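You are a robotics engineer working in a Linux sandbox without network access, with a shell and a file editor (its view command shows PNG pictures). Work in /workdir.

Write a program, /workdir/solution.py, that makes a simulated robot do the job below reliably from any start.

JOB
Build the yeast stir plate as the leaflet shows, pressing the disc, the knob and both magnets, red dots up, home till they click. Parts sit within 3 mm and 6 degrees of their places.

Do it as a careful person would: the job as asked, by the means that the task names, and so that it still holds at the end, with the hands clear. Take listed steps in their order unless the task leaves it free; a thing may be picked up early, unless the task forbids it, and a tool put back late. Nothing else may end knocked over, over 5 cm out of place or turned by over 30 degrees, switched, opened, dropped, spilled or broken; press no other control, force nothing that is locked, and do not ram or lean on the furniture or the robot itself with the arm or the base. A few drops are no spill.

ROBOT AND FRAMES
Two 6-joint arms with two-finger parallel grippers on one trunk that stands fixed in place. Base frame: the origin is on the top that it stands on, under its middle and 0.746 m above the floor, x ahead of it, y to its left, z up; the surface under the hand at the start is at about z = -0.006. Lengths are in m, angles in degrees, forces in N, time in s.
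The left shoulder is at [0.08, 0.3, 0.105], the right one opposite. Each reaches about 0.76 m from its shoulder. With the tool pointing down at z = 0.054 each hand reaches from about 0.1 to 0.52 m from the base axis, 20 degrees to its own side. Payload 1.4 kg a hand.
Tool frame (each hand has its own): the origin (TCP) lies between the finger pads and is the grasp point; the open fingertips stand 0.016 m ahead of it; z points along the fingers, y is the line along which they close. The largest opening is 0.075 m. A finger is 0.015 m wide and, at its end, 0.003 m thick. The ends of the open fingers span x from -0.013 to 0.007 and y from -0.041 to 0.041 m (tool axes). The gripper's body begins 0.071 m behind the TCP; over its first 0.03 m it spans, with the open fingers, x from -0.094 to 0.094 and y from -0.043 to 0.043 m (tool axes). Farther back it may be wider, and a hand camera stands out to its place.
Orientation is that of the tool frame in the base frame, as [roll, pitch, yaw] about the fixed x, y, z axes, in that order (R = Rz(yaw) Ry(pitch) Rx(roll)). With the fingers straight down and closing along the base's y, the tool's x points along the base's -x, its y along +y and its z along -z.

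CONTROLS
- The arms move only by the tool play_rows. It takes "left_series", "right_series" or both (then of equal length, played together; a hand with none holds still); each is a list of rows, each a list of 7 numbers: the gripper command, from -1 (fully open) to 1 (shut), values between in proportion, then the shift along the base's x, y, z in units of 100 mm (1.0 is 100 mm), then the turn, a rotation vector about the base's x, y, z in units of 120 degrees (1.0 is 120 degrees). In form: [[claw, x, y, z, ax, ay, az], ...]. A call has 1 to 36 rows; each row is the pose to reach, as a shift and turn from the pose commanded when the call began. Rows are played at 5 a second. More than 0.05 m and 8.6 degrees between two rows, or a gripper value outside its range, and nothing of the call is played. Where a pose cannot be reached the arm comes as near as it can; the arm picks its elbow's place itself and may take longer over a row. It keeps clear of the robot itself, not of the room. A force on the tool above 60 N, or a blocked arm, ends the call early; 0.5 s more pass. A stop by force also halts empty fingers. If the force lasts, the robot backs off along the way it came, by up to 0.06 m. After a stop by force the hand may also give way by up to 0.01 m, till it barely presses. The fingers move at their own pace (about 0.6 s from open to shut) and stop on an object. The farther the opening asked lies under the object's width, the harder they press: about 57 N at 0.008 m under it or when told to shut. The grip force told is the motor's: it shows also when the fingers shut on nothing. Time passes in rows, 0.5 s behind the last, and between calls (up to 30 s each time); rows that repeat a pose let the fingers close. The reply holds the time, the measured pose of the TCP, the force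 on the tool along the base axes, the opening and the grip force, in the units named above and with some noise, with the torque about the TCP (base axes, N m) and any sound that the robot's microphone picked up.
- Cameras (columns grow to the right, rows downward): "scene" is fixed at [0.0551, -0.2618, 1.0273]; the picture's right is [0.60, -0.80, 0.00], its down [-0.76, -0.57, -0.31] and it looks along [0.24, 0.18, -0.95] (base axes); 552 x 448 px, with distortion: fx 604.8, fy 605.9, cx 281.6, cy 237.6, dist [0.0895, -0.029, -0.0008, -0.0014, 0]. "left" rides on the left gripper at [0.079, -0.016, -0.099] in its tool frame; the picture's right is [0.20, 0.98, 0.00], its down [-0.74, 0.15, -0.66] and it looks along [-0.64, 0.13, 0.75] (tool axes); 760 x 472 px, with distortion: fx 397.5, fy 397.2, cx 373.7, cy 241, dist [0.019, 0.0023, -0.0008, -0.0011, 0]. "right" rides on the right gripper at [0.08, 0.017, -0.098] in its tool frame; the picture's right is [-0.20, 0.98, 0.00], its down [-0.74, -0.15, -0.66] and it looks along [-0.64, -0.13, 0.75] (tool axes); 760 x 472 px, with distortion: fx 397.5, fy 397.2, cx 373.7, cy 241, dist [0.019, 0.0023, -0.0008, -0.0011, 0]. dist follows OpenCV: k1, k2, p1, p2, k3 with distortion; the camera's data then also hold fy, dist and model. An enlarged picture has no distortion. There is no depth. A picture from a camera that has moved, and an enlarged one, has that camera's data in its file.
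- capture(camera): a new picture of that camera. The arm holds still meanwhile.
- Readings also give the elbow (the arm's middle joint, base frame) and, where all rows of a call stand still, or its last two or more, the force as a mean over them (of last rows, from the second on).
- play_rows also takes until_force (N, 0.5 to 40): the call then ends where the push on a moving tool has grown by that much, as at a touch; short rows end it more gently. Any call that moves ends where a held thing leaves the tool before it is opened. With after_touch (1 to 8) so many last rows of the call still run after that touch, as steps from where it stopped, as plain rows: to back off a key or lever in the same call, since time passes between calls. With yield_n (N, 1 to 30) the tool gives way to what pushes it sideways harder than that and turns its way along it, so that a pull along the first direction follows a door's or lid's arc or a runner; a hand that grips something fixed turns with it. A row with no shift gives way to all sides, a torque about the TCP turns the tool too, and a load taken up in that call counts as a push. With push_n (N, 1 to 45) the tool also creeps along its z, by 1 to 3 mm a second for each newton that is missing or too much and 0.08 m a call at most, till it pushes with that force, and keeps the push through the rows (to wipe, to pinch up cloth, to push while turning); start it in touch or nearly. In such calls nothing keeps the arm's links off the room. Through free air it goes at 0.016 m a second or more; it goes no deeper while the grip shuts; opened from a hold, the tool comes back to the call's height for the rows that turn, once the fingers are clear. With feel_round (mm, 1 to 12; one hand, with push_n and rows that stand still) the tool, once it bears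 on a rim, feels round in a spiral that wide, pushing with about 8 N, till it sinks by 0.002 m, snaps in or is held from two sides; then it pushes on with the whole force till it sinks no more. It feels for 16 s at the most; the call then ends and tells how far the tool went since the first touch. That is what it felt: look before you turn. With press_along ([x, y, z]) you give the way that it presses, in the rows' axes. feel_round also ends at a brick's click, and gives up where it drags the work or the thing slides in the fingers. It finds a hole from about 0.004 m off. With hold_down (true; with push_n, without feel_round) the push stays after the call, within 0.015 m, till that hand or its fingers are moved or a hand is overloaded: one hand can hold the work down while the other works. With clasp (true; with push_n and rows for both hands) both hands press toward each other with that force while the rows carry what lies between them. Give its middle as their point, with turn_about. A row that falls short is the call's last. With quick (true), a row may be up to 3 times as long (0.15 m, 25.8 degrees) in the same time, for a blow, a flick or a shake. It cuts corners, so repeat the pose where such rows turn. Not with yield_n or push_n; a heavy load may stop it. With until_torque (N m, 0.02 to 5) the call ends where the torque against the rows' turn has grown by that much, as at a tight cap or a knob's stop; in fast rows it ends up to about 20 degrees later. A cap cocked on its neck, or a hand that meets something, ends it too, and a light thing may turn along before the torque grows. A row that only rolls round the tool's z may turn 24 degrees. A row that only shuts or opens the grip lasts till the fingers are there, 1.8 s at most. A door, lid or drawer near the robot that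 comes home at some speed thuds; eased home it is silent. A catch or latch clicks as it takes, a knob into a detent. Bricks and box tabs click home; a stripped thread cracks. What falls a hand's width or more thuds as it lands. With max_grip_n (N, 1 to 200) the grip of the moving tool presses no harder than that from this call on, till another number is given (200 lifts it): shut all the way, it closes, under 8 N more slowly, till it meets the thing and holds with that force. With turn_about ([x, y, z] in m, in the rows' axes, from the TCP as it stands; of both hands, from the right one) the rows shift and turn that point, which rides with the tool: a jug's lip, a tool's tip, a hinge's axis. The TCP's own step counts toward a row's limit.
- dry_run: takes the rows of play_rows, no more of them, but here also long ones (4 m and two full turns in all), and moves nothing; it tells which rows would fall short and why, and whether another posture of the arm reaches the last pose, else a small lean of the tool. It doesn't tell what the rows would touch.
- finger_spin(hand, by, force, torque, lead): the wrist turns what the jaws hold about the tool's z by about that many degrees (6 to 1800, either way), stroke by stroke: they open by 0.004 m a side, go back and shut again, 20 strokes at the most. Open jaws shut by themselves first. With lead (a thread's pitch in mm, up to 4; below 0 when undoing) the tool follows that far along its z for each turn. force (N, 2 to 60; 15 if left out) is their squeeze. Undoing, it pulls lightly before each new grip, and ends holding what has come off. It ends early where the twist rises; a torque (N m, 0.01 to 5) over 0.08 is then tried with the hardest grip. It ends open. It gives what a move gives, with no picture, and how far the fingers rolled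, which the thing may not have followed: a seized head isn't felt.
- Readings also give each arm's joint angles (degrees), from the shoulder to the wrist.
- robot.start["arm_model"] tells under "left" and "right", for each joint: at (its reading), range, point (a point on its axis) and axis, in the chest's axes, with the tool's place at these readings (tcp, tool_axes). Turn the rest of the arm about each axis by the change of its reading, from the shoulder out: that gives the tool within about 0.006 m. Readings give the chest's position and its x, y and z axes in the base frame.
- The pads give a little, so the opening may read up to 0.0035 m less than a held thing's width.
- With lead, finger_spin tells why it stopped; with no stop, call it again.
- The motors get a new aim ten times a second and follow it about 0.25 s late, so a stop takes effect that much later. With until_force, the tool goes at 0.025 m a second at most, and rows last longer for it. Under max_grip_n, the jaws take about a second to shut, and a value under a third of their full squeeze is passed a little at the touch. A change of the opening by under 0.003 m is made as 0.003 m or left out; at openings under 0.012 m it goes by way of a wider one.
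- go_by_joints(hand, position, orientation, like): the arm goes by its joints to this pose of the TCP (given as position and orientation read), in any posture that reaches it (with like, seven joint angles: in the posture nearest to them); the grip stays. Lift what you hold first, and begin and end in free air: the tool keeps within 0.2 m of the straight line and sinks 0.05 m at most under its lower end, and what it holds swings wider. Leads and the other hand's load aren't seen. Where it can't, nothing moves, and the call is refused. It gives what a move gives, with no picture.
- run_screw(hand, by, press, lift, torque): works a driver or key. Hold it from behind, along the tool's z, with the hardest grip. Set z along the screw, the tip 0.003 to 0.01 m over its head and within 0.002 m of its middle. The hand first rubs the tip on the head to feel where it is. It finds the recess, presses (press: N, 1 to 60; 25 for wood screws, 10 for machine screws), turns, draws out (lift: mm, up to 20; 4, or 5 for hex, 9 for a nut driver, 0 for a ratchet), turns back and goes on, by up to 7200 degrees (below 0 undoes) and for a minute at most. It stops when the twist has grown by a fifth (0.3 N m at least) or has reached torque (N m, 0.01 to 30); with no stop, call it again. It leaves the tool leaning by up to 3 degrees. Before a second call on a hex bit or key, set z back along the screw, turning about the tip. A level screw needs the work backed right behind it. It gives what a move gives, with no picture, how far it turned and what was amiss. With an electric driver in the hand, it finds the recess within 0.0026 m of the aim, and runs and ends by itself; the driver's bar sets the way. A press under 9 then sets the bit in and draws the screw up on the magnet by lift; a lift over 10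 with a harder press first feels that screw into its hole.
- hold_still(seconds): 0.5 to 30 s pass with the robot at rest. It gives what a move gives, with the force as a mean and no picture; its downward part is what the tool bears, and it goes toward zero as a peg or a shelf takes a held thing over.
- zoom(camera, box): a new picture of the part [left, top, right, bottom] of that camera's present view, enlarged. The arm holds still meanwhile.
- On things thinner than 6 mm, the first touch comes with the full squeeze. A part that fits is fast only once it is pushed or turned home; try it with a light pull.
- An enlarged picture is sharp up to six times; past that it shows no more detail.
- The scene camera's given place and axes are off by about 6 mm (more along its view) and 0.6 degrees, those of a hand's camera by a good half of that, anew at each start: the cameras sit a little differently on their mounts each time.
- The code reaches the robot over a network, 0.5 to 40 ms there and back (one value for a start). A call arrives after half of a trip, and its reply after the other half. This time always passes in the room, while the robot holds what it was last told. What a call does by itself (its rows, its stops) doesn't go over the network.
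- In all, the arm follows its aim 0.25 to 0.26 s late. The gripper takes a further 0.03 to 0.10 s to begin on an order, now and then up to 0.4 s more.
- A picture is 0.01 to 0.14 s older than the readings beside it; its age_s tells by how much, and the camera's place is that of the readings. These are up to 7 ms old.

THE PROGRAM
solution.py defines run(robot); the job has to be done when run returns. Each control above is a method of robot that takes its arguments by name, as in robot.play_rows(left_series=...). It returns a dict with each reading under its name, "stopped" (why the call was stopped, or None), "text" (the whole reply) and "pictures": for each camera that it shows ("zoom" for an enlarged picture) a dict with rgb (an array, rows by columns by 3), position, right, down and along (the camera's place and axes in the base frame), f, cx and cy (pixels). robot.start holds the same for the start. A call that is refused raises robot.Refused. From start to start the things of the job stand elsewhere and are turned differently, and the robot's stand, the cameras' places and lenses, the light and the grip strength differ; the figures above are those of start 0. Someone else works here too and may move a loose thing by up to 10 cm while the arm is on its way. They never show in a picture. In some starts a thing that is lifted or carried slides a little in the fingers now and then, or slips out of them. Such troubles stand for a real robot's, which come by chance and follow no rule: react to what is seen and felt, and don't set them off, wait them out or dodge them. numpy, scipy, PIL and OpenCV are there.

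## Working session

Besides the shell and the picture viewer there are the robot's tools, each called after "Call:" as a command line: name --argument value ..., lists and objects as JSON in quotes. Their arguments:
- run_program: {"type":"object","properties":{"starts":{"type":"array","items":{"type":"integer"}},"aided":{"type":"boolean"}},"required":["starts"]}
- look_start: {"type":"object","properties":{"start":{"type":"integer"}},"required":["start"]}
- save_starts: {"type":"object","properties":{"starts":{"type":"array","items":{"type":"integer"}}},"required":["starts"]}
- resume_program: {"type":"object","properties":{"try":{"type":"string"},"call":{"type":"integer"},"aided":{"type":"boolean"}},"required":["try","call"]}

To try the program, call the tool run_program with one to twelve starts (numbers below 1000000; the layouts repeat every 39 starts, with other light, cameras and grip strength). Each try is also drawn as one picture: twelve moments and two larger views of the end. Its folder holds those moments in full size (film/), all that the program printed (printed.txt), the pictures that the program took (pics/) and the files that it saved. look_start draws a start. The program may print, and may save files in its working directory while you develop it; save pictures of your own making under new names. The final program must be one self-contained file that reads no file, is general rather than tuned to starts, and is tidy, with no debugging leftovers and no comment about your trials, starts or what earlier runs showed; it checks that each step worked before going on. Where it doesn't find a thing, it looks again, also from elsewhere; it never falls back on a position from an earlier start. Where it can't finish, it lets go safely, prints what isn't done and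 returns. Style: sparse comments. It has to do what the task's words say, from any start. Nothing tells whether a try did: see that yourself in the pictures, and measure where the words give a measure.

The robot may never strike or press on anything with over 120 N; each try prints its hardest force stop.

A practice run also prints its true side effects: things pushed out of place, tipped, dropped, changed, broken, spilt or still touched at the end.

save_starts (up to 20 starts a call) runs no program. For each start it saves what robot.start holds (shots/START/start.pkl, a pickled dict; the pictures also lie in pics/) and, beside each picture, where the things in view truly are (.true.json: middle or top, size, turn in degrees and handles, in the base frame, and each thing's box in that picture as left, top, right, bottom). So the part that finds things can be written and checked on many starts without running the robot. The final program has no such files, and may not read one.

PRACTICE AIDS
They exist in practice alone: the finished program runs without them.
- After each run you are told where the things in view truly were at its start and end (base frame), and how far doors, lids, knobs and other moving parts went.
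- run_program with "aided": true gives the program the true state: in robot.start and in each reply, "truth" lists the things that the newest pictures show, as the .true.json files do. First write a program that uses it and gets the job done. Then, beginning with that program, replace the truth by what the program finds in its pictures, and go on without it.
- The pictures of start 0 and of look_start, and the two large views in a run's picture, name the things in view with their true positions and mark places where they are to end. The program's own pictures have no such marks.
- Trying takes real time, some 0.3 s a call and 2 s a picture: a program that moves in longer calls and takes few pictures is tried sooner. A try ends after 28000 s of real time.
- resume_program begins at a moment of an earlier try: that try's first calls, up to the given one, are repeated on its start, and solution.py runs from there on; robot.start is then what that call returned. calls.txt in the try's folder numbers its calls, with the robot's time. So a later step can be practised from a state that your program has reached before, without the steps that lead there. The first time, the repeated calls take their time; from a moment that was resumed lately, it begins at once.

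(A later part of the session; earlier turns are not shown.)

Call:
run_program --starts '[39,41,42,44,45,10,17,53]' --aided true

```text
start 39: the program crashed; ended at 140 s after 118 calls; force stops 0; side effects: sp fan is still touched; picture: runs/034_start39/film.png
truly, at the start (base frame, m): stir plate case middle [0.297, -0.174, 0.019], turned -79.0 degrees; speed board middle [0.218, 0.037, 0.018], turned -109.0 degrees; fan middle [0.259, -0.06, 0.006], turned -34.0 degrees; stir plate top middle [0.401, -0.325, 0.004], turned -22.0 degrees; magnet disc middle [0.35, 0.171, 0.0], turned 162.0 degrees; magnet middle [0.419, -0.136, 0.0], turned 3.0 degrees; magnet middle [0.368, -0.002, 0.0], turned -71.0 degrees; speed knob middle [0.372, -0.46, 0.004], turned 28.0 degrees; leaflet middle [0.576, -0.078, 0.118], turned -86.0 degrees; dried wort tub middle [0.578, 0.565, 0.064], turned -83.0 degrees; slotted block middle [0.218, 0.037, 0.002], turned -109.0 degrees
truly, at the end (base frame, m): stir plate case middle [0.297, -0.174, 0.019], turned -79.0 degrees; speed board middle [0.366, -0.161, 0.018], turned 101.0 degrees; fan middle [0.257, -0.061, 0.045], turned -35.0 degrees; stir plate top middle [0.401, -0.325, 0.004], turned -22.0 degrees; magnet disc middle [0.35, 0.171, 0.0], turned 162.0 degrees; magnet middle [0.419, -0.136, 0.0], turned 3.0 degrees; magnet middle [0.368, -0.002, 0.0], turned -71.0 degrees; speed knob middle [0.372, -0.46, 0.004], turned 28.0 degrees; slotted block middle [0.218, 0.037, 0.002], turned -109.0 degrees; leaflet middle [0.576, -0.078, 0.118], turned -86.0 degrees; dried wort tub middle [0.578, 0.565, 0.064], turned -83.0 degrees
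Traceback (most recent call last):
  File "solution.py", line 2697, in run
    try: _run(Spy(robot))
         ~~~~^^^^^^^^^^^^
  File "solution.py", line 2594, in run
    Job(robot).work()
    ~~~~~~~~~~~~~~~^^
  File "solution.py", line 2582, in work
    self.advance(part)
    ~~~~~~~~~~~~^^^^^^
  File "solution.py", line 2554, in advance
    self.put_in(part, move)
    ~~~~~~~~~~~^^^^^^^^^^^^
  File "solution.py", line 2507, in put_in
    self.handler.insert(move.arm, self.plan.parent(part), move.goal, seat.entry, 22 if seat.clicks else 6)
    ~~~~~~~~~~~~~~~~~~~^^^^^^^^^^^^^^^^^^^^^^^^^^^^^^^^^^^^^^^^^^^^^^^^^^^^^^^^^^^^^^^^^^^^^^^^^^^^^^^^^^^
  File "solution.py", line 2423, in insert
    arm.travel(hover)
    ~~~~~~~~~~^^^^^^^
  File "solution.py", line 1165, in travel
    self.follow(T, self.opening if opening is None else min(opening, OPEN))
    ~~~~~~~~~~~^^^^^^^^^^^^^^^^^^^^^^^^^^^^^^^^^^^^^^^^^^^^^^^^^^^^^^^^^^^^
  File "solution.py", line 2616, in follow
    _follow(self, T, opening)
    ~~~~~~~^^^^^^^^^^^^^^^^^^
  File "solution.py", line 1155, in follow
    if self.play([blend(self.aim, aims[0], 0.5)] + aims):
       ~~~~~~~~~^^^^^^^^^^^^^^^^^^^^^^^^^^^^^^^^^^^^^^^^
  File "solution.py", line 2610, in play
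    n = next((i for i, a in enumerate(aims) if norm((a[:3, 3] - aims[-1][:3, 3] + T[:3, 3] - case.T[:3, 3])[:2]) < d), len(aims) - 1)
  File "solution.py", line 2610, in <genexpr>
    n = next((i for i, a in enumerate(aims) if norm((a[:3, 3] - aims[-1][:3, 3] + T[:3, 3] - case.T[:3, 3])[:2]) < d), len(aims) - 1)
                                                                                  ^
NameError: cannot access free variable 'T' where it is not associated with a value in enclosing scope

start 41: the program crashed; ended at 141 s after 109 calls; force stops 0; side effects: sp fan is still touched; picture: runs/034_start41/film.png
truly, at the start (base frame, m): stir plate case middle [0.228, -0.035, 0.018], turned 138.0 degrees; speed board middle [0.409, 0.071, 0.017], turned -87.0 degrees; fan middle [0.427, -0.13, 0.005], turned 1.0 degrees; stir plate top middle [0.197, -0.263, 0.004], turned -174.0 degrees; magnet disc middle [0.183, 0.168, 0.0], turned 77.0 degrees; magnet middle [0.115, 0.2, 0.0], turned -170.0 degrees; magnet middle [0.312, 0.22, 0.0], turned -87.0 degrees; speed knob middle [0.399, -0.285, 0.003], turned 144.0 degrees; slotted block middle [0.409, 0.071, 0.002], turned -87.0 degrees; leaflet middle [0.64, 0.009, 0.122], turned -90.0 degrees
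truly, at the end (base frame, m): stir plate case middle [0.228, -0.035, 0.018], turned 138.0 degrees; speed board middle [0.182, -0.086, 0.017], turned -42.0 degrees; fan middle [0.425, -0.131, 0.041], turned 1.0 degrees; stir plate top middle [0.197, -0.263, 0.004], turned -174.0 degrees; magnet disc middle [0.183, 0.168, 0.0], turned 77.0 degrees; magnet middle [0.115, 0.2, 0.0], turned -170.0 degrees; magnet middle [0.312, 0.22, 0.0], turned -87.0 degrees; speed knob middle [0.399, -0.285, 0.003], turned 144.0 degrees; slotted block middle [0.408, 0.07, 0.002], turned -86.0 degrees; leaflet middle [0.64, 0.009, 0.122], turned -90.0 degrees
Traceback (most recent call last):
  File "solution.py", line 2697, in run
    try: _run(Spy(robot))
         ~~~~^^^^^^^^^^^^
  File "solution.py", line 2594, in run
    Job(robot).work()
    ~~~~~~~~~~~~~~~^^
  File "solution.py", line 2582, in work
    self.advance(part)
    ~~~~~~~~~~~~^^^^^^
  File "solution.py", line 2554, in advance
    self.put_in(part, move)
    ~~~~~~~~~~~^^^^^^^^^^^^
  File "solution.py", line 2507, in put_in
    self.handler.insert(move.arm, self.plan.parent(part), move.goal, seat.entry, 22 if seat.clicks else 6)
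    ~~~~~~~~~~~~~~~~~~~^^^^^^^^^^^^^^^^^^^^^^^^^^^^^^^^^^^^^^^^^^^^^^^^^^^^^^^^^^^^^^^^^^^^^^^^^^^^^^^^^^^
  File "solution.py", line 2423, in insert
    arm.travel(hover)
    ~~~~~~~~~~^^^^^^^
  File "solution.py", line 1165, in travel
    self.follow(T, self.opening if opening is None else min(opening, OPEN))
    ~~~~~~~~~~~^^^^^^^^^^^^^^^^^^^^^^^^^^^^^^^^^^^^^^^^^^^^^^^^^^^^^^^^^^^^
  File "solution.py", line 2616, in follow
    _follow(self, T, opening)
    ~~~~~~~^^^^^^^^^^^^^^^^^^
  File "solution.py", line 1155, in follow
    if self.play([blend(self.aim, aims[0], 0.5)] + aims):
       ~~~~~~~~~^^^^^^^^^^^^^^^^^^^^^^^^^^^^^^^^^^^^^^^^
  File "solution.py", line 2610, in play
    n = next((i for i, a in enumerate(aims) if norm((a[:3, 3] - aims[-1][:3, 3] + T[:3, 3] - case.T[:3, 3])[:2]) < d), len(aims) - 1)
  File "solution.py", line 2610, in <genexpr>
    n = next((i for i, a in enumerate(aims) if norm((a[:3, 3] - aims[-1][:3, 3] + T[:3, 3] - case.T[:3, 3])[:2]) < d), len(aims) - 1)
                                                                                  ^
NameError: cannot access free variable 'T' where it is not associated with a value in enclosing scope

start 42: the program crashed; ended at 139 s after 100 calls; force stops 0; side effects: sp fan is still touched; picture: runs/034_start42/film.png
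truly, at the start (base frame, m): stir plate case middle [0.178, -0.021, 0.023], turned 101.0 degrees; speed board middle [0.32, 0.152, 0.022], turned -53.0 degrees; fan middle [0.241, 0.294, 0.009], turned -84.0 degrees; stir plate top middle [0.24, -0.249, 0.008], turned -1.0 degrees; magnet disc middle [0.405, 0.35, 0.003], turned -96.0 degrees; magnet middle [0.425, -0.035, 0.003], turned -151.0 degrees; magnet middle [0.393, 0.135, 0.003], turned -41.0 degrees; speed knob middle [0.357, -0.213, 0.007], turned 109.0 degrees; slotted block middle [0.32, 0.152, 0.006], turned -53.0 degrees; leaflet middle [0.625, -0.039, 0.127], turned -87.0 degrees
truly, at the end (base frame, m): stir plate case middle [0.177, 0.061, 0.023], turned 112.0 degrees; speed board middle [0.107, 0.033, 0.022], turned -68.0 degrees; fan middle [0.239, 0.294, 0.05], turned -84.0 degrees; stir plate top middle [0.24, -0.249, 0.008], turned -1.0 degrees; magnet disc middle [0.405, 0.35, 0.003], turned -96.0 degrees; magnet middle [0.425, -0.035, 0.003], turned -151.0 degrees; magnet middle [0.393, 0.135, 0.003], turned -41.0 degrees; speed knob middle [0.357, -0.213, 0.007], turned 109.0 degrees; slotted block middle [0.321, 0.153, 0.006], turned -53.0 degrees
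Traceback (most recent call last):
  File "solution.py", line 2697, in run
    try: _run(Spy(robot))
         ~~~~^^^^^^^^^^^^
  File "solution.py", line 2594, in run
    Job(robot).work()
    ~~~~~~~~~~~~~~~^^
  File "solution.py", line 2582, in work
    self.advance(part)
    ~~~~~~~~~~~~^^^^^^
  File "solution.py", line 2554, in advance
    self.put_in(part, move)
    ~~~~~~~~~~~^^^^^^^^^^^^
  File "solution.py", line 2507, in put_in
    self.handler.insert(move.arm, self.plan.parent(part), move.goal, seat.entry, 22 if seat.clicks else 6)
    ~~~~~~~~~~~~~~~~~~~^^^^^^^^^^^^^^^^^^^^^^^^^^^^^^^^^^^^^^^^^^^^^^^^^^^^^^^^^^^^^^^^^^^^^^^^^^^^^^^^^^^
  File "solution.py", line 2423, in insert
    arm.travel(hover)
    ~~~~~~~~~~^^^^^^^
  File "solution.py", line 1165, in travel
    self.follow(T, self.opening if opening is None else min(opening, OPEN))
    ~~~~~~~~~~~^^^^^^^^^^^^^^^^^^^^^^^^^^^^^^^^^^^^^^^^^^^^^^^^^^^^^^^^^^^^
  File "solution.py", line 2616, in follow
    _follow(self, T, opening)
    ~~~~~~~^^^^^^^^^^^^^^^^^^
  File "solution.py", line 1155, in follow
    if self.play([blend(self.aim, aims[0], 0.5)] + aims):
       ~~~~~~~~~^^^^^^^^^^^^^^^^^^^^^^^^^^^^^^^^^^^^^^^^
  File "solution.py", line 2610, in play
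    n = next((i for i, a in enumerate(aims) if norm((a[:3, 3] - aims[-1][:3, 3] + T[:3, 3] - case.T[:3, 3])[:2]) < d), len(aims) - 1)
  File "solution.py", line 2610, in <genexpr>
    n = next((i for i, a in enumerate(aims) if norm((a[:3, 3] - aims[-1][:3, 3] + T[:3, 3] - case.T[:3, 3])[:2]) < d), len(aims) - 1)
                                                                                  ^
NameError: cannot access free variable 'T' where it is not associated with a value in enclosing scope

start 44: the program crashed; ended at 236 s after 212 calls; force stops 0; side effects: sp fan is still touched; picture: runs/034_start44/film.png
truly, at the start (base frame, m): stir plate case middle [0.28, -0.171, 0.022], turned 71.0 degrees; speed board middle [0.422, -0.084, 0.021], turned -84.0 degrees; fan middle [0.371, 0.203, 0.01], turned 97.0 degrees; stir plate top middle [0.312, -0.447, 0.008], turned -92.0 degrees; magnet disc middle [0.248, 0.108, 0.004], turned -104.0 degrees; magnet middle [0.288, -0.022, 0.004], turned 86.0 degrees; magnet middle [0.169, 0.044, 0.004], turned 148.0 degrees; speed knob middle [0.426, -0.453, 0.007], turned -99.0 degrees; slotted block middle [0.422, -0.084, 0.006], turned -84.0 degrees; leaflet middle [0.611, -0.081, 0.137], turned -98.0 degrees; dried wort tub middle [0.717, 0.506, 0.07], turned -92.0 degrees
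truly, at the end (base frame, m): stir plate case middle [0.28, -0.171, 0.022], turned 71.0 degrees; speed board middle [0.216, -0.148, 0.021], turned -109.0 degrees; fan middle [0.366, 0.204, 0.049], turned 96.0 degrees; stir plate top middle [0.312, -0.447, 0.008], turned -92.0 degrees; magnet disc middle [0.248, 0.108, 0.004], turned -104.0 degrees; magnet middle [0.288, -0.022, 0.004], turned 86.0 degrees; magnet middle [0.169, 0.044, 0.004], turned 148.0 degrees; speed knob middle [0.426, -0.453, 0.007], turned -99.0 degrees; slotted block middle [0.422, -0.084, 0.006], turned -84.0 degrees; leaflet middle [0.611, -0.081, 0.137], turned -98.0 degrees
Traceback (most recent call last):
  File "solution.py", line 2697, in run
    try: _run(Spy(robot))
         ~~~~^^^^^^^^^^^^
  File "solution.py", line 2594, in run
    Job(robot).work()
    ~~~~~~~~~~~~~~~^^
  File "solution.py", line 2582, in work
    self.advance(part)
    ~~~~~~~~~~~~^^^^^^
  File "solution.py", line 2554, in advance
    self.put_in(part, move)
    ~~~~~~~~~~~^^^^^^^^^^^^
  File "solution.py", line 2507, in put_in
    self.handler.insert(move.arm, self.plan.parent(part), move.goal, seat.entry, 22 if seat.clicks else 6)
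    ~~~~~~~~~~~~~~~~~~~^^^^^^^^^^^^^^^^^^^^^^^^^^^^^^^^^^^^^^^^^^^^^^^^^^^^^^^^^^^^^^^^^^^^^^^^^^^^^^^^^^^
  File "solution.py", line 2423, in insert
    arm.travel(hover)
    ~~~~~~~~~~^^^^^^^
  File "solution.py", line 1165, in travel
    self.follow(T, self.opening if opening is None else min(opening, OPEN))
    ~~~~~~~~~~~^^^^^^^^^^^^^^^^^^^^^^^^^^^^^^^^^^^^^^^^^^^^^^^^^^^^^^^^^^^^
  File "solution.py", line 2616, in follow
    _follow(self, T, opening)
    ~~~~~~~^^^^^^^^^^^^^^^^^^
  File "solution.py", line 1155, in follow
    if self.play([blend(self.aim, aims[0], 0.5)] + aims):
       ~~~~~~~~~^^^^^^^^^^^^^^^^^^^^^^^^^^^^^^^^^^^^^^^^
  File "solution.py", line 2610, in play
    n = next((i for i, a in enumerate(aims) if norm((a[:3, 3] - aims[-1][:3, 3] + T[:3, 3] - case.T[:3, 3])[:2]) < d), len(aims) - 1)
  File "solution.py", line 2610, in <genexpr>
    n = next((i for i, a in enumerate(aims) if norm((a[:3, 3] - aims[-1][:3, 3] + T[:3, 3] - case.T[:3, 3])[:2]) < d), len(aims) - 1)
                                                                                  ^
NameError: cannot access free variable 'T' where it is not associated with a value in enclosing scope

start 45: the program crashed; ended at 122 s after 96 calls; force stops 0; side effects: sp fan is still touched; picture: runs/034_start45/film.png
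truly, at the start (base frame, m): stir plate case middle [0.452, -0.162, 0.014], turned 152.0 degrees; speed board middle [0.374, 0.064, 0.014], turned -43.0 degrees; fan middle [0.173, 0.022, 0.002], turned -131.0 degrees; stir plate top middle [0.59, 0.017, 0.0], turned 98.0 degrees; magnet disc middle [0.287, -0.029, -0.004], turned 35.0 degrees; magnet middle [0.243, 0.12, -0.004], turned 143.0 degrees; magnet middle [0.314, -0.094, -0.004], turned 87.0 degrees; speed knob middle [0.784, -0.123, 0.0], turned -27.0 degrees; leaflet middle [0.51, 0.273, 0.118], turned -22.0 degrees; slotted block middle [0.374, 0.064, -0.002], turned -43.0 degrees
truly, at the end (base frame, m): stir plate case middle [0.452, -0.162, 0.014], turned 152.0 degrees; speed board middle [0.419, -0.221, 0.014], turned -28.0 degrees; fan middle [0.172, 0.023, 0.039], turned -132.0 degrees; stir plate top middle [0.59, 0.017, 0.0], turned 98.0 degrees; magnet disc middle [0.287, -0.029, -0.004], turned 35.0 degrees; magnet middle [0.243, 0.12, -0.004], turned 143.0 degrees; magnet middle [0.314, -0.094, -0.004], turned 87.0 degrees; speed knob middle [0.784, -0.123, 0.0], turned -27.0 degrees; slotted block middle [0.374, 0.063, -0.002], turned -44.0 degrees; leaflet middle [0.51, 0.273, 0.118], turned -22.0 degrees
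Traceback (most recent call last):
  File "solution.py", line 2697, in run
    try: _run(Spy(robot))
         ~~~~^^^^^^^^^^^^
  File "solution.py", line 2594, in run
    Job(robot).work()
    ~~~~~~~~~~~~~~~^^
  File "solution.py", line 2582, in work
    self.advance(part)
    ~~~~~~~~~~~~^^^^^^
  File "solution.py", line 2554, in advance
    self.put_in(part, move)
    ~~~~~~~~~~~^^^^^^^^^^^^
  File "solution.py", line 2507, in put_in
    self.handler.insert(move.arm, self.plan.parent(part), move.goal, seat.entry, 22 if seat.clicks else 6)
    ~~~~~~~~~~~~~~~~~~~^^^^^^^^^^^^^^^^^^^^^^^^^^^^^^^^^^^^^^^^^^^^^^^^^^^^^^^^^^^^^^^^^^^^^^^^^^^^^^^^^^^
  File "solution.py", line 2423, in insert
    arm.travel(hover)
    ~~~~~~~~~~^^^^^^^
  File "solution.py", line 1165, in travel
    self.follow(T, self.opening if opening is None else min(opening, OPEN))
    ~~~~~~~~~~~^^^^^^^^^^^^^^^^^^^^^^^^^^^^^^^^^^^^^^^^^^^^^^^^^^^^^^^^^^^^
  File "solution.py", line 2616, in follow
    _follow(self, T, opening)
    ~~~~~~~^^^^^^^^^^^^^^^^^^
  File "solution.py", line 1155, in follow
    if self.play([blend(self.aim, aims[0], 0.5)] + aims):
       ~~~~~~~~~^^^^^^^^^^^^^^^^^^^^^^^^^^^^^^^^^^^^^^^^
  File "solution.py", line 2610, in play
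    n = next((i for i, a in enumerate(aims) if norm((a[:3, 3] - aims[-1][:3, 3] + T[:3, 3] - case.T[:3, 3])[:2]) < d), len(aims) - 1)
  File "solution.py", line 2610, in <genexpr>
    n = next((i for i, a in enumerate(aims) if norm((a[:3, 3] - aims[-1][:3, 3] + T[:3, 3] - case.T[:3, 3])[:2]) < d), len(aims) - 1)
                                                                                  ^
NameError: cannot access free variable 'T' where it is not associated with a value in enclosing scope

start 10: the program crashed; ended at 213 s after 190 calls; force stops 0; side effects: sp fan is still touched; picture: runs/034_start10/film.png
truly, at the start (base frame, m): stir plate case middle [0.266, -0.135, 0.024], turned -99.0 degrees; speed board middle [0.222, 0.004, 0.023], turned -81.0 degrees; fan middle [0.166, 0.237, 0.01], turned 76.0 degrees; stir plate top middle [0.27, -0.362, 0.009], turned 105.0 degrees; magnet disc middle [0.194, 0.133, 0.005], turned 163.0 degrees; magnet middle [0.397, 0.008, 0.005], turned -14.0 degrees; magnet middle [0.291, 0.045, 0.005], turned 53.0 degrees; speed knob middle [0.337, -0.518, 0.008], turned -118.0 degrees; leaflet middle [0.593, -0.16, 0.134], turned -77.0 degrees; slotted block middle [0.222, 0.004, 0.007], turned -81.0 degrees; dried wort tub middle [0.597, 0.592, 0.071], turned -87.0 degrees
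truly, at the end (base frame, m): stir plate case middle [0.266, -0.135, 0.024], turned -99.0 degrees; speed board middle [0.338, -0.147, 0.023], turned -99.0 degrees; fan middle [0.332, 0.15, 0.05], turned 75.0 degrees; stir plate top middle [0.27, -0.362, 0.009], turned 105.0 degrees; magnet disc middle [0.194, 0.133, 0.005], turned 163.0 degrees; magnet middle [0.397, 0.008, 0.005], turned -14.0 degrees; speed knob middle [0.337, -0.518, 0.008], turned -118.0 degrees; slotted block middle [0.222, 0.004, 0.007], turned -81.0 degrees; leaflet middle [0.593, -0.16, 0.134], turned -77.0 degrees; dried wort tub middle [0.597, 0.592, 0.071], turned -87.0 degrees
Traceback (most recent call last):
  File "solution.py", line 2697, in run
    try: _run(Spy(robot))
         ~~~~^^^^^^^^^^^^
  File "solution.py", line 2594, in run
    Job(robot).work()
    ~~~~~~~~~~~~~~~^^
  File "solution.py", line 2582, in work
    self.advance(part)
    ~~~~~~~~~~~~^^^^^^
  File "solution.py", line 2554, in advance
    self.put_in(part, move)
    ~~~~~~~~~~~^^^^^^^^^^^^
  File "solution.py", line 2507, in put_in
    self.handler.insert(move.arm, self.plan.parent(part), move.goal, seat.entry, 22 if seat.clicks else 6)
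    ~~~~~~~~~~~~~~~~~~~^^^^^^^^^^^^^^^^^^^^^^^^^^^^^^^^^^^^^^^^^^^^^^^^^^^^^^^^^^^^^^^^^^^^^^^^^^^^^^^^^^^
  File "solution.py", line 2423, in insert
    arm.travel(hover)
    ~~~~~~~~~~^^^^^^^
  File "solution.py", line 1165, in travel
    self.follow(T, self.opening if opening is None else min(opening, OPEN))
    ~~~~~~~~~~~^^^^^^^^^^^^^^^^^^^^^^^^^^^^^^^^^^^^^^^^^^^^^^^^^^^^^^^^^^^^
  File "solution.py", line 2616, in follow
    _follow(self, T, opening)
    ~~~~~~~^^^^^^^^^^^^^^^^^^
  File "solution.py", line 1155, in follow
    if self.play([blend(self.aim, aims[0], 0.5)] + aims):
       ~~~~~~~~~^^^^^^^^^^^^^^^^^^^^^^^^^^^^^^^^^^^^^^^^
  File "solution.py", line 2610, in play
    n = next((i for i, a in enumerate(aims) if norm((a[:3, 3] - aims[-1][:3, 3] + T[:3, 3] - case.T[:3, 3])[:2]) < d), len(aims) - 1)
  File "solution.py", line 2610, in <genexpr>
    n = next((i for i, a in enumerate(aims) if norm((a[:3, 3] - aims[-1][:3, 3] + T[:3, 3] - case.T[:3, 3])[:2]) < d), len(aims) - 1)
                                                                                  ^
NameError: cannot access free variable 'T' where it is not associated with a value in enclosing scope

start 17: the program crashed; ended at 120 s after 97 calls; force stops 0; side effects: sp fan is still touched; picture: runs/034_start17/film.png
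truly, at the start (base frame, m): stir plate case middle [0.33, -0.138, 0.023], turned 126.0 degrees; speed board middle [0.402, 0.06, 0.021], turned -73.0 degrees; fan middle [0.124, -0.006, 0.008], turned -9.0 degrees; stir plate top middle [0.355, -0.346, 0.007], turned -178.0 degrees; magnet disc middle [0.359, 0.155, 0.002], turned 6.0 degrees; magnet middle [0.09, 0.165, 0.002], turned -56.0 degrees; magnet middle [0.349, 0.231, 0.002], turned -110.0 degrees; speed knob middle [0.534, -0.289, 0.006], turned 105.0 degrees; slotted block middle [0.402, 0.06, 0.004], turned -73.0 degrees; leaflet middle [0.598, -0.013, 0.126], turned -79.0 degrees; dried wort tub middle [0.594, 0.618, 0.076], turned -82.0 degrees
truly, at the end (base frame, m): stir plate case middle [0.33, -0.138, 0.023], turned 126.0 degrees; speed board middle [0.268, -0.183, 0.022], turned -55.0 degrees; fan middle [0.123, -0.007, 0.047], turned -9.0 degrees; stir plate top middle [0.355, -0.346, 0.007], turned -178.0 degrees; magnet disc middle [0.359, 0.155, 0.002], turned 6.0 degrees; magnet middle [0.09, 0.165, 0.002], turned -56.0 degrees; magnet middle [0.349, 0.231, 0.002], turned -110.0 degrees; speed knob middle [0.534, -0.289, 0.006], turned 105.0 degrees; slotted block middle [0.403, 0.06, 0.004], turned -72.0 degrees
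Traceback (most recent call last):
  File "solution.py", line 2697, in run
    try: _run(Spy(robot))
         ~~~~^^^^^^^^^^^^
  File "solution.py", line 2594, in run
    Job(robot).work()
    ~~~~~~~~~~~~~~~^^
  File "solution.py", line 2582, in work
    self.advance(part)
    ~~~~~~~~~~~~^^^^^^
  File "solution.py", line 2554, in advance
    self.put_in(part, move)
    ~~~~~~~~~~~^^^^^^^^^^^^
  File "solution.py", line 2507, in put_in
    self.handler.insert(move.arm, self.plan.parent(part), move.goal, seat.entry, 22 if seat.clicks else 6)
    ~~~~~~~~~~~~~~~~~~~^^^^^^^^^^^^^^^^^^^^^^^^^^^^^^^^^^^^^^^^^^^^^^^^^^^^^^^^^^^^^^^^^^^^^^^^^^^^^^^^^^^
  File "solution.py", line 2423, in insert
    arm.travel(hover)
    ~~~~~~~~~~^^^^^^^
  File "solution.py", line 1165, in travel
    self.follow(T, self.opening if opening is None else min(opening, OPEN))
    ~~~~~~~~~~~^^^^^^^^^^^^^^^^^^^^^^^^^^^^^^^^^^^^^^^^^^^^^^^^^^^^^^^^^^^^
  File "solution.py", line 2616, in follow
    _follow(self, T, opening)
    ~~~~~~~^^^^^^^^^^^^^^^^^^
  File "solution.py", line 1155, in follow
    if self.play([blend(self.aim, aims[0], 0.5)] + aims):
       ~~~~~~~~~^^^^^^^^^^^^^^^^^^^^^^^^^^^^^^^^^^^^^^^^
  File "solution.py", line 2610, in play
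    n = next((i for i, a in enumerate(aims) if norm((a[:3, 3] - aims[-1][:3, 3] + T[:3, 3] - case.T[:3, 3])[:2]) < d), len(aims) - 1)
  File "solution.py", line 2610, in <genexpr>
    n = next((i for i, a in enumerate(aims) if norm((a[:3, 3] - aims[-1][:3, 3] + T[:3, 3] - case.T[:3, 3])[:2]) < d), len(aims) - 1)
                                                                                  ^
NameError: cannot access free variable 'T' where it is not associated with a value in enclosing scope

start 53: the program crashed; ended at 189 s after 125 calls; force stops 0; side effects: sp fan is still touched; picture: runs/034_start53/film.png
truly, at the start (base frame, m): stir plate case middle [0.169, -0.1, 0.019], turned -74.0 degrees; speed board middle [0.366, -0.083, 0.018], turned -117.0 degrees; fan middle [0.157, 0.057, 0.006], turned -149.0 degrees; stir plate top middle [0.242, -0.333, 0.004], turned -12.0 degrees; magnet disc middle [0.369, 0.082, 0.0], turned -70.0 degrees; magnet middle [0.457, -0.042, 0.0], turned 95.0 degrees; magnet middle [0.277, 0.135, 0.0], turned -15.0 degrees; leaflet middle [0.577, -0.25, 0.131], turned -110.0 degrees; slotted block middle [0.366, -0.083, 0.002], turned -117.0 degrees; dried wort tub middle [0.797, 0.409, 0.065], turned -104.0 degrees
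truly, at the end (base frame, m): stir plate case middle [0.169, -0.1, 0.019], turned -75.0 degrees; speed board middle [0.237, -0.082, 0.018], turned -75.0 degrees; fan middle [0.157, 0.061, 0.043], turned -141.0 degrees; stir plate top middle [0.242, -0.333, 0.004], turned -12.0 degrees; magnet disc middle [0.369, 0.082, 0.0], turned -70.0 degrees; magnet middle [0.457, -0.042, 0.0], turned 95.0 degrees; magnet middle [0.277, 0.135, 0.0], turned -15.0 degrees; speed knob middle [0.251, -0.462, 0.004], turned -173.0 degrees; slotted block middle [0.366, -0.083, 0.002], turned -117.0 degrees; leaflet middle [0.577, -0.25, 0.131], turned -110.0 degrees
Traceback (most recent call last):
  File "solution.py", line 2697, in run
    try: _run(Spy(robot))
         ~~~~^^^^^^^^^^^^
  File "solution.py", line 2594, in run
    Job(robot).work()
    ~~~~~~~~~~~~~~~^^
  File "solution.py", line 2582, in work
    self.advance(part)
    ~~~~~~~~~~~~^^^^^^
  File "solution.py", line 2554, in advance
    self.put_in(part, move)
    ~~~~~~~~~~~^^^^^^^^^^^^
  File "solution.py", line 2507, in put_in
    self.handler.insert(move.arm, self.plan.parent(part), move.goal, seat.entry, 22 if seat.clicks else 6)
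    ~~~~~~~~~~~~~~~~~~~^^^^^^^^^^^^^^^^^^^^^^^^^^^^^^^^^^^^^^^^^^^^^^^^^^^^^^^^^^^^^^^^^^^^^^^^^^^^^^^^^^^
  File "solution.py", line 2423, in insert
    arm.travel(hover)
    ~~~~~~~~~~^^^^^^^
  File "solution.py", line 1165, in travel
    self.follow(T, self.opening if opening is None else min(opening, OPEN))
    ~~~~~~~~~~~^^^^^^^^^^^^^^^^^^^^^^^^^^^^^^^^^^^^^^^^^^^^^^^^^^^^^^^^^^^^
  File "solution.py", line 2616, in follow
    _follow(self, T, opening)
    ~~~~~~~^^^^^^^^^^^^^^^^^^
  File "solution.py", line 1155, in follow
    if self.play([blend(self.aim, aims[0], 0.5)] + aims):
       ~~~~~~~~~^^^^^^^^^^^^^^^^^^^^^^^^^^^^^^^^^^^^^^^^
  File "solution.py", line 2610, in play
    n = next((i for i, a in enumerate(aims) if norm((a[:3, 3] - aims[-1][:3, 3] + T[:3, 3] - case.T[:3, 3])[:2]) < d), len(aims) - 1)
  File "solution.py", line 2610, in <genexpr>
    n = next((i for i, a in enumerate(aims) if norm((a[:3, 3] - aims[-1][:3, 3] + T[:3, 3] - case.T[:3, 3])[:2]) < d), len(aims) - 1)
                                                                                  ^
NameError: cannot access free variable 'T' where it is not associated with a value in enclosing scope
```

```bash
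cd /workdir && wc -l src/*.py && cat src/x_dev.py && cat tmp/exp_run.py && cat exp.sh build.sh s.sh r.sh
```

```text
   158 src/a_kin.py
    43 src/b_cam.py
   284 src/c_shapes.py
   161 src/d_fit.py
   138 src/e_world.py
   107 src/f_room.py
    83 src/g_leaflet.py
   209 src/h_arm.py
   212 src/i_spot.py
   389 src/j_bench.py
   329 src/k_plan.py
   139 src/l_look.py
   223 src/m_handle.py
   119 src/n_job.py
    83 src/x_dev.py
    62 src/x_exp.py
  2739 total


import os, pickle, traceback
np.set_printoptions(precision=2, suppress=True, linewidth=200)
DBG = {"out": None, "n": 0, "truth": None, "clock": 0, "calls": 0, "pics": 0, "save": True}
SHORTN = {'stir plate case': 'case', 'speed board': 'board', 'fan': 'fan', 'stir plate top': 'top', 'magnet disc': 'disc', 'magnet': 'magnet', 'speed knob': 'knob', 'slotted block': 'block'}
def dbg(*a):
    if DBG["out"] is None: DBG["out"] = open("out.txt", "w")
    print("%d|%.0f" % (DBG["calls"], DBG["clock"]), *[round(float(x), 3) if isinstance(x, (float, np.floating)) else x for x in a], file=DBG["out"], flush=True)
def dbg_reply(r):
    if "clock" not in r:
        if "heard" in r["text"]: dbg("  TEXT in picture", r["text"])
        return
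    DBG["clock"] = r["clock"]
    x = [l[:260] for l in r['text'].split('\n') if not l.startswith(('left_', 'right_', 'left joints', 'right joints', 'chest', 'clock', 'stops so far', 'hardest'))]
    if x: dbg("  TEXT", x)
def dbg_draw(view, name, points, corners, size=420):
    if not DBG["save"]: return ""
    im = (255 * (view.rgb[..., ::-1] / 255.) ** 0.65).astype(np.uint8)
    uv = np.clip(view.project(corners), 0, view.size)
    c = (uv.min(0) + uv.max(0)) / 2; h = max(np.ptp(uv, axis=0).max() * 0.6, 10); k = size / (2 * h)
    im = cv2.warpAffine(im, np.array([[k, 0, -k * (c[0] - h)], [0, k, -k * (c[1] - h)]]), (size, size))
    for u in (view.project(points) - c + h) * k:
        cv2.circle(im, (int(u[0] * 16), int(u[1] * 16)), 10, (0, 255, 0), -1, cv2.LINE_AA, 4)
    DBG["n"] += 1
    cv2.imwrite("f%03d_%s.jpg" % (DBG["n"], name), im)
    return "f%03d" % DBG["n"]
def dbg_fit(bench, view, thing, fit, blockers, *more):
    shape = bench.body(thing)
    n = dbg_draw(view, thing.kind, visible_edges(view, shape, fit.T, fit.scale, blockers)[0], apply(fit.T, shape.corners * fit.scale))
    dbg("  fit", n, thing.kind, "%.2f n%d" % (fit.score, fit.count), *more)
def dbg_held(view, thing, shape, fit, guess, axes, blockers):
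    n = dbg_draw(view, "held", visible_edges(view, shape, fit.T, fit.scale, blockers)[0], apply(fit.T, shape.corners * fit.scale))
    d, w = gap(guess, fit.T)
    dbg("  held", n, thing.kind, "%.2f n%d" % (fit.score, fit.count), d @ axes / MM, w @ axes / DEG)
def dbg_magnet(bench, view, middle, scores, k, T, ray):
    m = apply(T, EZ * bench.world.scale * MAGNET_HEIGHT / 2)
    T = shifted(T, view.T[:3, 3] + ray * norm(m - view.T[:3, 3]) - m)
    n = dbg_draw(view, "magnet", apply(T, SHAPES["magnet"].corners * bench.world.scale), middle + box_corners(-1, 1, -1, 1, 0, 0) * 0.02, 260)
    dbg("  magnet", n, middle[:2], "k", k, "%.2f rival %.2f lying %.2f up %.2f" % (scores[k], scores[(k + 18) % 36], scores[:36].max(), scores[36]))
def dbg_dump(kind, view, T, scale, blockers):
    pickle.dump((kind, {k: getattr(view, k) for k in ("rgb", "size", "focal", "centre", "dist", "T")}, T, scale, blockers), open("d%03d_%s.pkl" % (DBG["n"], kind), "wb"))
def true_T(t, sc):
    T = flat_pose(*t['centre'][:2], t['foot_top_z'][0], t['yaw'] * DEG)
    return T @ pose((0, 25 * MM * sc, 0)) if 'case' in t['name'] else T
def dbg_state(bench):
    o = []
    for t in bench.things:
        if not t.on_table: o.append(t.kind + ":-"); continue
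        c = [x for x in DBG["truth"] or [] if SHORTN.get(x["name"]) == t.kind]
        if not c: o.append(t.kind + "?" * t.missing + "@%d,%d" % tuple(t.middle()[:2] / MM)); continue
        x = min(c, key=lambda x: norm(x["centre"] - t.middle()))
        per = {"fan": 90, "top": 90, "disc": 180, "block": 180, "knob": 1e-9}.get(t.kind, 360)
        o.append("%s%s(%.0f,%.0f,%.0f)" % (t.kind, "?" * t.missing, *(t.middle() - x["centre"])[:2] / MM, wrap(yaw_of(t.T) / DEG - x["yaw"], per)))
    dbg("  state s=%.3f z=%.1f" % (bench.world.scale, bench.world.table / MM), *o)
def dbg_truth(bench, kind=None, fresh=True):
    if not DBG["truth"]: return
    if fresh: bench.robot.hold_still(seconds=0.5); pickle.dump((bench.world.__dict__, DBG["truth"]), open("world.pkl", "wb"))
    c = [x for x in DBG["truth"] if "case" in x["name"]]
    if not c: return
    C = true_T(c[0], bench.world.scale); o = []
    for x in DBG["truth"]:
        k = SHORTN.get(x["name"]); p = apply(inv(C), x["centre"]) / bench.world.scale
        if k and k != "case" and (kind == k or kind is None) and norm(p[:2]) < 0.12:
            o.append("%s(%.1f,%.1f z%.1f yaw%.0f tilt%d)" % (k, *p[:2] / MM, (x["foot_top_z"][0] - C[2, 3]) / MM / bench.world.scale, wrap(x["yaw"] - c[0]["yaw"], 360), x["tilt"]))
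    dbg("  TRUTH", *o)
class Spy:
    def __init__(s, r):
        s.r = r; s.start = r.start; s.Refused = r.Refused; DBG["truth"] = r.start.get("truth")
    def __getattr__(s, name):
        def call(**kw):
            out = getattr(s.r, name)(**kw); DBG["calls"] += 1
            if out.get("truth"): DBG["truth"] = out["truth"]
            return out
        return call
if "run" in globals():
    _run = run
    def run(robot):
        t = time.process_time()
        try: _run(Spy(robot))
        except Exception:
            dbg(traceback.format_exc()); raise
        dbg("END cpu", time.process_time() - t)


DROPS = {"fan": 2, "top": 1}
_play = Arm.play
_follow = Arm.follow
def follow(self, T, opening):
    k = self.load and self.load.kind
    case = self.bench.case
    if DROPS.get(k) and self.load.rest is UPRIGHT and norm((T[:3, 3] - case.T[:3, 3])[:2]) < 0.08:
        DROPS[k] -= 1
        rng = np.random.default_rng(int(abs(self.read[0, 3]) * 1e7) % 1000)
        d = rng.uniform(0.01, 0.11) if k != "top" else rng.uniform(0.05, 0.13)
        def play(aims, **o):
            del self.play
            aims = [T for a, b in zip([self.aim] + aims, aims) for T in stepped(a, b, 15 * MM, 8 * DEG)]
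            n = next((i for i, a in enumerate(aims) if norm((a[:3, 3] - aims[-1][:3, 3] + T[:3, 3] - case.T[:3, 3])[:2]) < d), len(aims) - 1)
            self.play(aims[:n + 1])
            self.set_opening(OPEN); self.rise(0.04); self.set_opening(0)
            dbg("DROPPED", k, d); dbg_truth(self.bench, k)
            return "dropped"
        self.play = play
    _follow(self, T, opening)
Arm.follow = follow
#!/bin/bash
cat src/[a-w]_*.py ${1:-tmp/exp_run.py} src/x_dev.py > solution.py; python -m py_compile solution.py
#!/bin/bash
# build.sh dev|final
cd /workdir
if [ "$1" = final ]; then cat src/[a-w]_*.py | grep -v '#D$' > solution.py; else cat src/[a-w]_*.py src/x_dev.py > solution.py; fi
python -m py_compile solution.py && wc -l solution.py
#!/bin/bash
# s.sh run... : one-screen summary
for r in "$@"; do for d in runs/${r}_start*; do echo "== $d"; grep -E "DROPPED|FALLEN|CARRY|FIT|DRAG|SETBACK|REPLAN|SEATED|Error|END|TEXT|NOT DONE" $d/out.txt | grep -v "heard: snap'\]" | sed 's/\[ */[/g; s/  */ /g; s/ \]/]/g' | python -c "
import sys,re
o=[]
for l in sys.stdin:
    l=l.strip(); n,l=l.split(' ',1) if '|' in l[:9] else ('',l); n=n.split('|')[0]
    if l.startswith('SEATED'):
        v=[abs(float(x)) for x in re.findall(r'-?\d+\.\d*',l)]; l='ok' if max(v[:3])<1.3 and max(v[3:])<2.5 else l
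        o.append(l)
    elif l.startswith('FIT'): w=l.split(); o.append(f'{n}:{w[1]}-{w[2][0]}')
    elif l.startswith('CARRY'): w=l.split(); o.append(f'{n}:carry {w[1]}-{w[2][0]}')
    else: o.append(n+':'+l[:110])
print('; '.join(o)[:${N:-1300}])
"; done; done
#!/bin/bash
# r.sh run from to [exclude] : out.txt by call numbers
awk -F'|' -v a=$2 -v b=$3 '$1+0>=a && $1+0<=b' runs/$1/out.txt | grep -vE "${4:-^$}" | sed 's/\[ */[/g; s/  */ /g; s/ \]/]/g; s/|[0-9]*//' | cut -c1-${W:-150}
```

```bash
cd /workdir && cat src/n_job.py
```

```text
# ------------------------------------------------------------------ the job

class Job:
    def __init__(self, robot):
        self.bench = bench = Bench(robot)
        self.plan, self.lookout = Planner(bench), Lookout(bench)
        self.handler = Handler(bench, self.plan, self.lookout)
        self.steps = [bench.board, bench.fan, bench.disc, *bench.magnets, bench.top, bench.knob]

    def carry(self, thing, move, rest):
        if not move:
            return self.drag(thing)
        dbg("CARRY", thing.kind, move.arm.hand, move.cost, move.goal[:3, 3])  #D
        if not thing.holder:
            self.handler.pick(thing, move)
        return self.handler.put_down(move.arm, move.goal, rest)

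    def drag(self, thing):
        move = thing.kind in DRAGS and not thing.carrier and self.plan.dragging(thing)
        if not move:
            raise Setback(f"no grip reaches the {thing.kind}")
        dbg("DRAG", thing.kind, move.arm.hand, move.cost, move.goal)  #D
        self.handler.drag(thing, move)

    def put_in(self, part, move):
        dbg("FIT", part.kind, move.arm.hand, move.cost, -np.arcsin(move.grip.G[2, 0]) / DEG)  #D
        seat = SEATS[part.kind]
        if not part.holder:
            self.handler.pick(part, move)
        self.handler.insert(move.arm, self.plan.parent(part), move.goal, seat.entry, 22 if seat.clicks else 6)
        self.finish(part, move.arm)

    def finish(self, part, arm):
        """Checks a part in its seat, and presses it home if need be."""
        for pressed in range(3):
            proud = self.handler.inspect(arm, part)
            if proud is None and not part.clicked:
                part.lose()
                raise Setback(f"the {part.kind} is not in its seat")
            part.fitted = part.clicked or proud < (2.2 + 0.7 * pressed) * MM and (pressed == 2 or not SEATS[part.kind].clicks)
            move = not part.fitted and pressed < 2 and self.plan.pressing(part)
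            if not move:
                break
            self.handler.push_home(part, move)
            arm = move.arm

    def unload(self, arm):
        bench, thing = self.bench, arm.load
        if thing is bench.board and not bench.block.missing:
            self.handler.insert(arm, bench.block, IN_BLOCK, 11, 0)
        else:
            self.carry(thing, self.plan.setting_down(thing), LYING if thing.rest is LYING else UPRIGHT)

    def advance(self, part):
        """Takes one step toward having the part in its seat."""
        plan, case = self.plan, self.bench.case
        for arm in self.bench.arms:
            if arm.load not in (None, part):
                self.unload(arm)
        self.lookout.find(case)
        if part.carrier is plan.parent(part):
            return self.finish(part, self.lookout.face(part, EZ))
        if part.holder:
            move = part.rest is UPRIGHT and part.holder.misses < 2 and plan.going_on(part)
            return self.put_in(part, move) if move else self.unload(part.holder)
        self.lookout.find(part)
        if part.kind == "magnet" and not part.end_seen:
            self.lookout.find_dot(part)
        if part.astray:
            return self.carry(part, plan.righting(part), UPRIGHT)
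        move, endings = plan.direct(part)
        if not endings or part.kind == "board" and (not move or plan.case_cost(case.T) > 2):
            self.carry(case, plan.shifting_case(part), UPRIGHT)
        elif part.rest is LYING:
            self.carry(part, *plan.raising(part, endings))
        elif move:
            self.put_in(part, move)
        else:
            self.carry(part, plan.handing_over(part, endings), UPRIGHT)

    def recover(self):
        """Eases the arms, and looks where everything is now."""
        for arm in self.bench.arms:
            arm.misses += 1
            with suppress(Setback):
                arm.relax()
            if arm.load and not arm.grips(arm.grip.width):
                thing, arm.load = arm.load, None
                thing.lose()
                with suppress(Setback):
                    self.lookout.find(thing)
        with suppress(Setback):
            self.lookout.survey()

    def next_part(self):
        left = [part for part in self.steps if not part.fitted]
        return min((part for part in left if part.kind == left[0].kind), key=lambda part: part.setbacks // 2, default=None)

    def work(self):
        self.lookout.begin()
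        while (part := self.next_part()) and part.tries < 25 and part.setbacks < 8:
            self.plan.jitter = 0.15 * max(part.tries - 3, 0) + 0.3 * part.setbacks
            part.tries += 1
            try:
                self.advance(part)
            except Replan as trouble:
                dbg("REPLAN", trouble)  #D
            except Setback as trouble:
                dbg("SETBACK", trouble)  #D
                part.setbacks += 1
                self.recover()
        self.lookout.survey()
        dbg_truth(self.bench)  #D


def run(robot):
    Job(robot).work()
```

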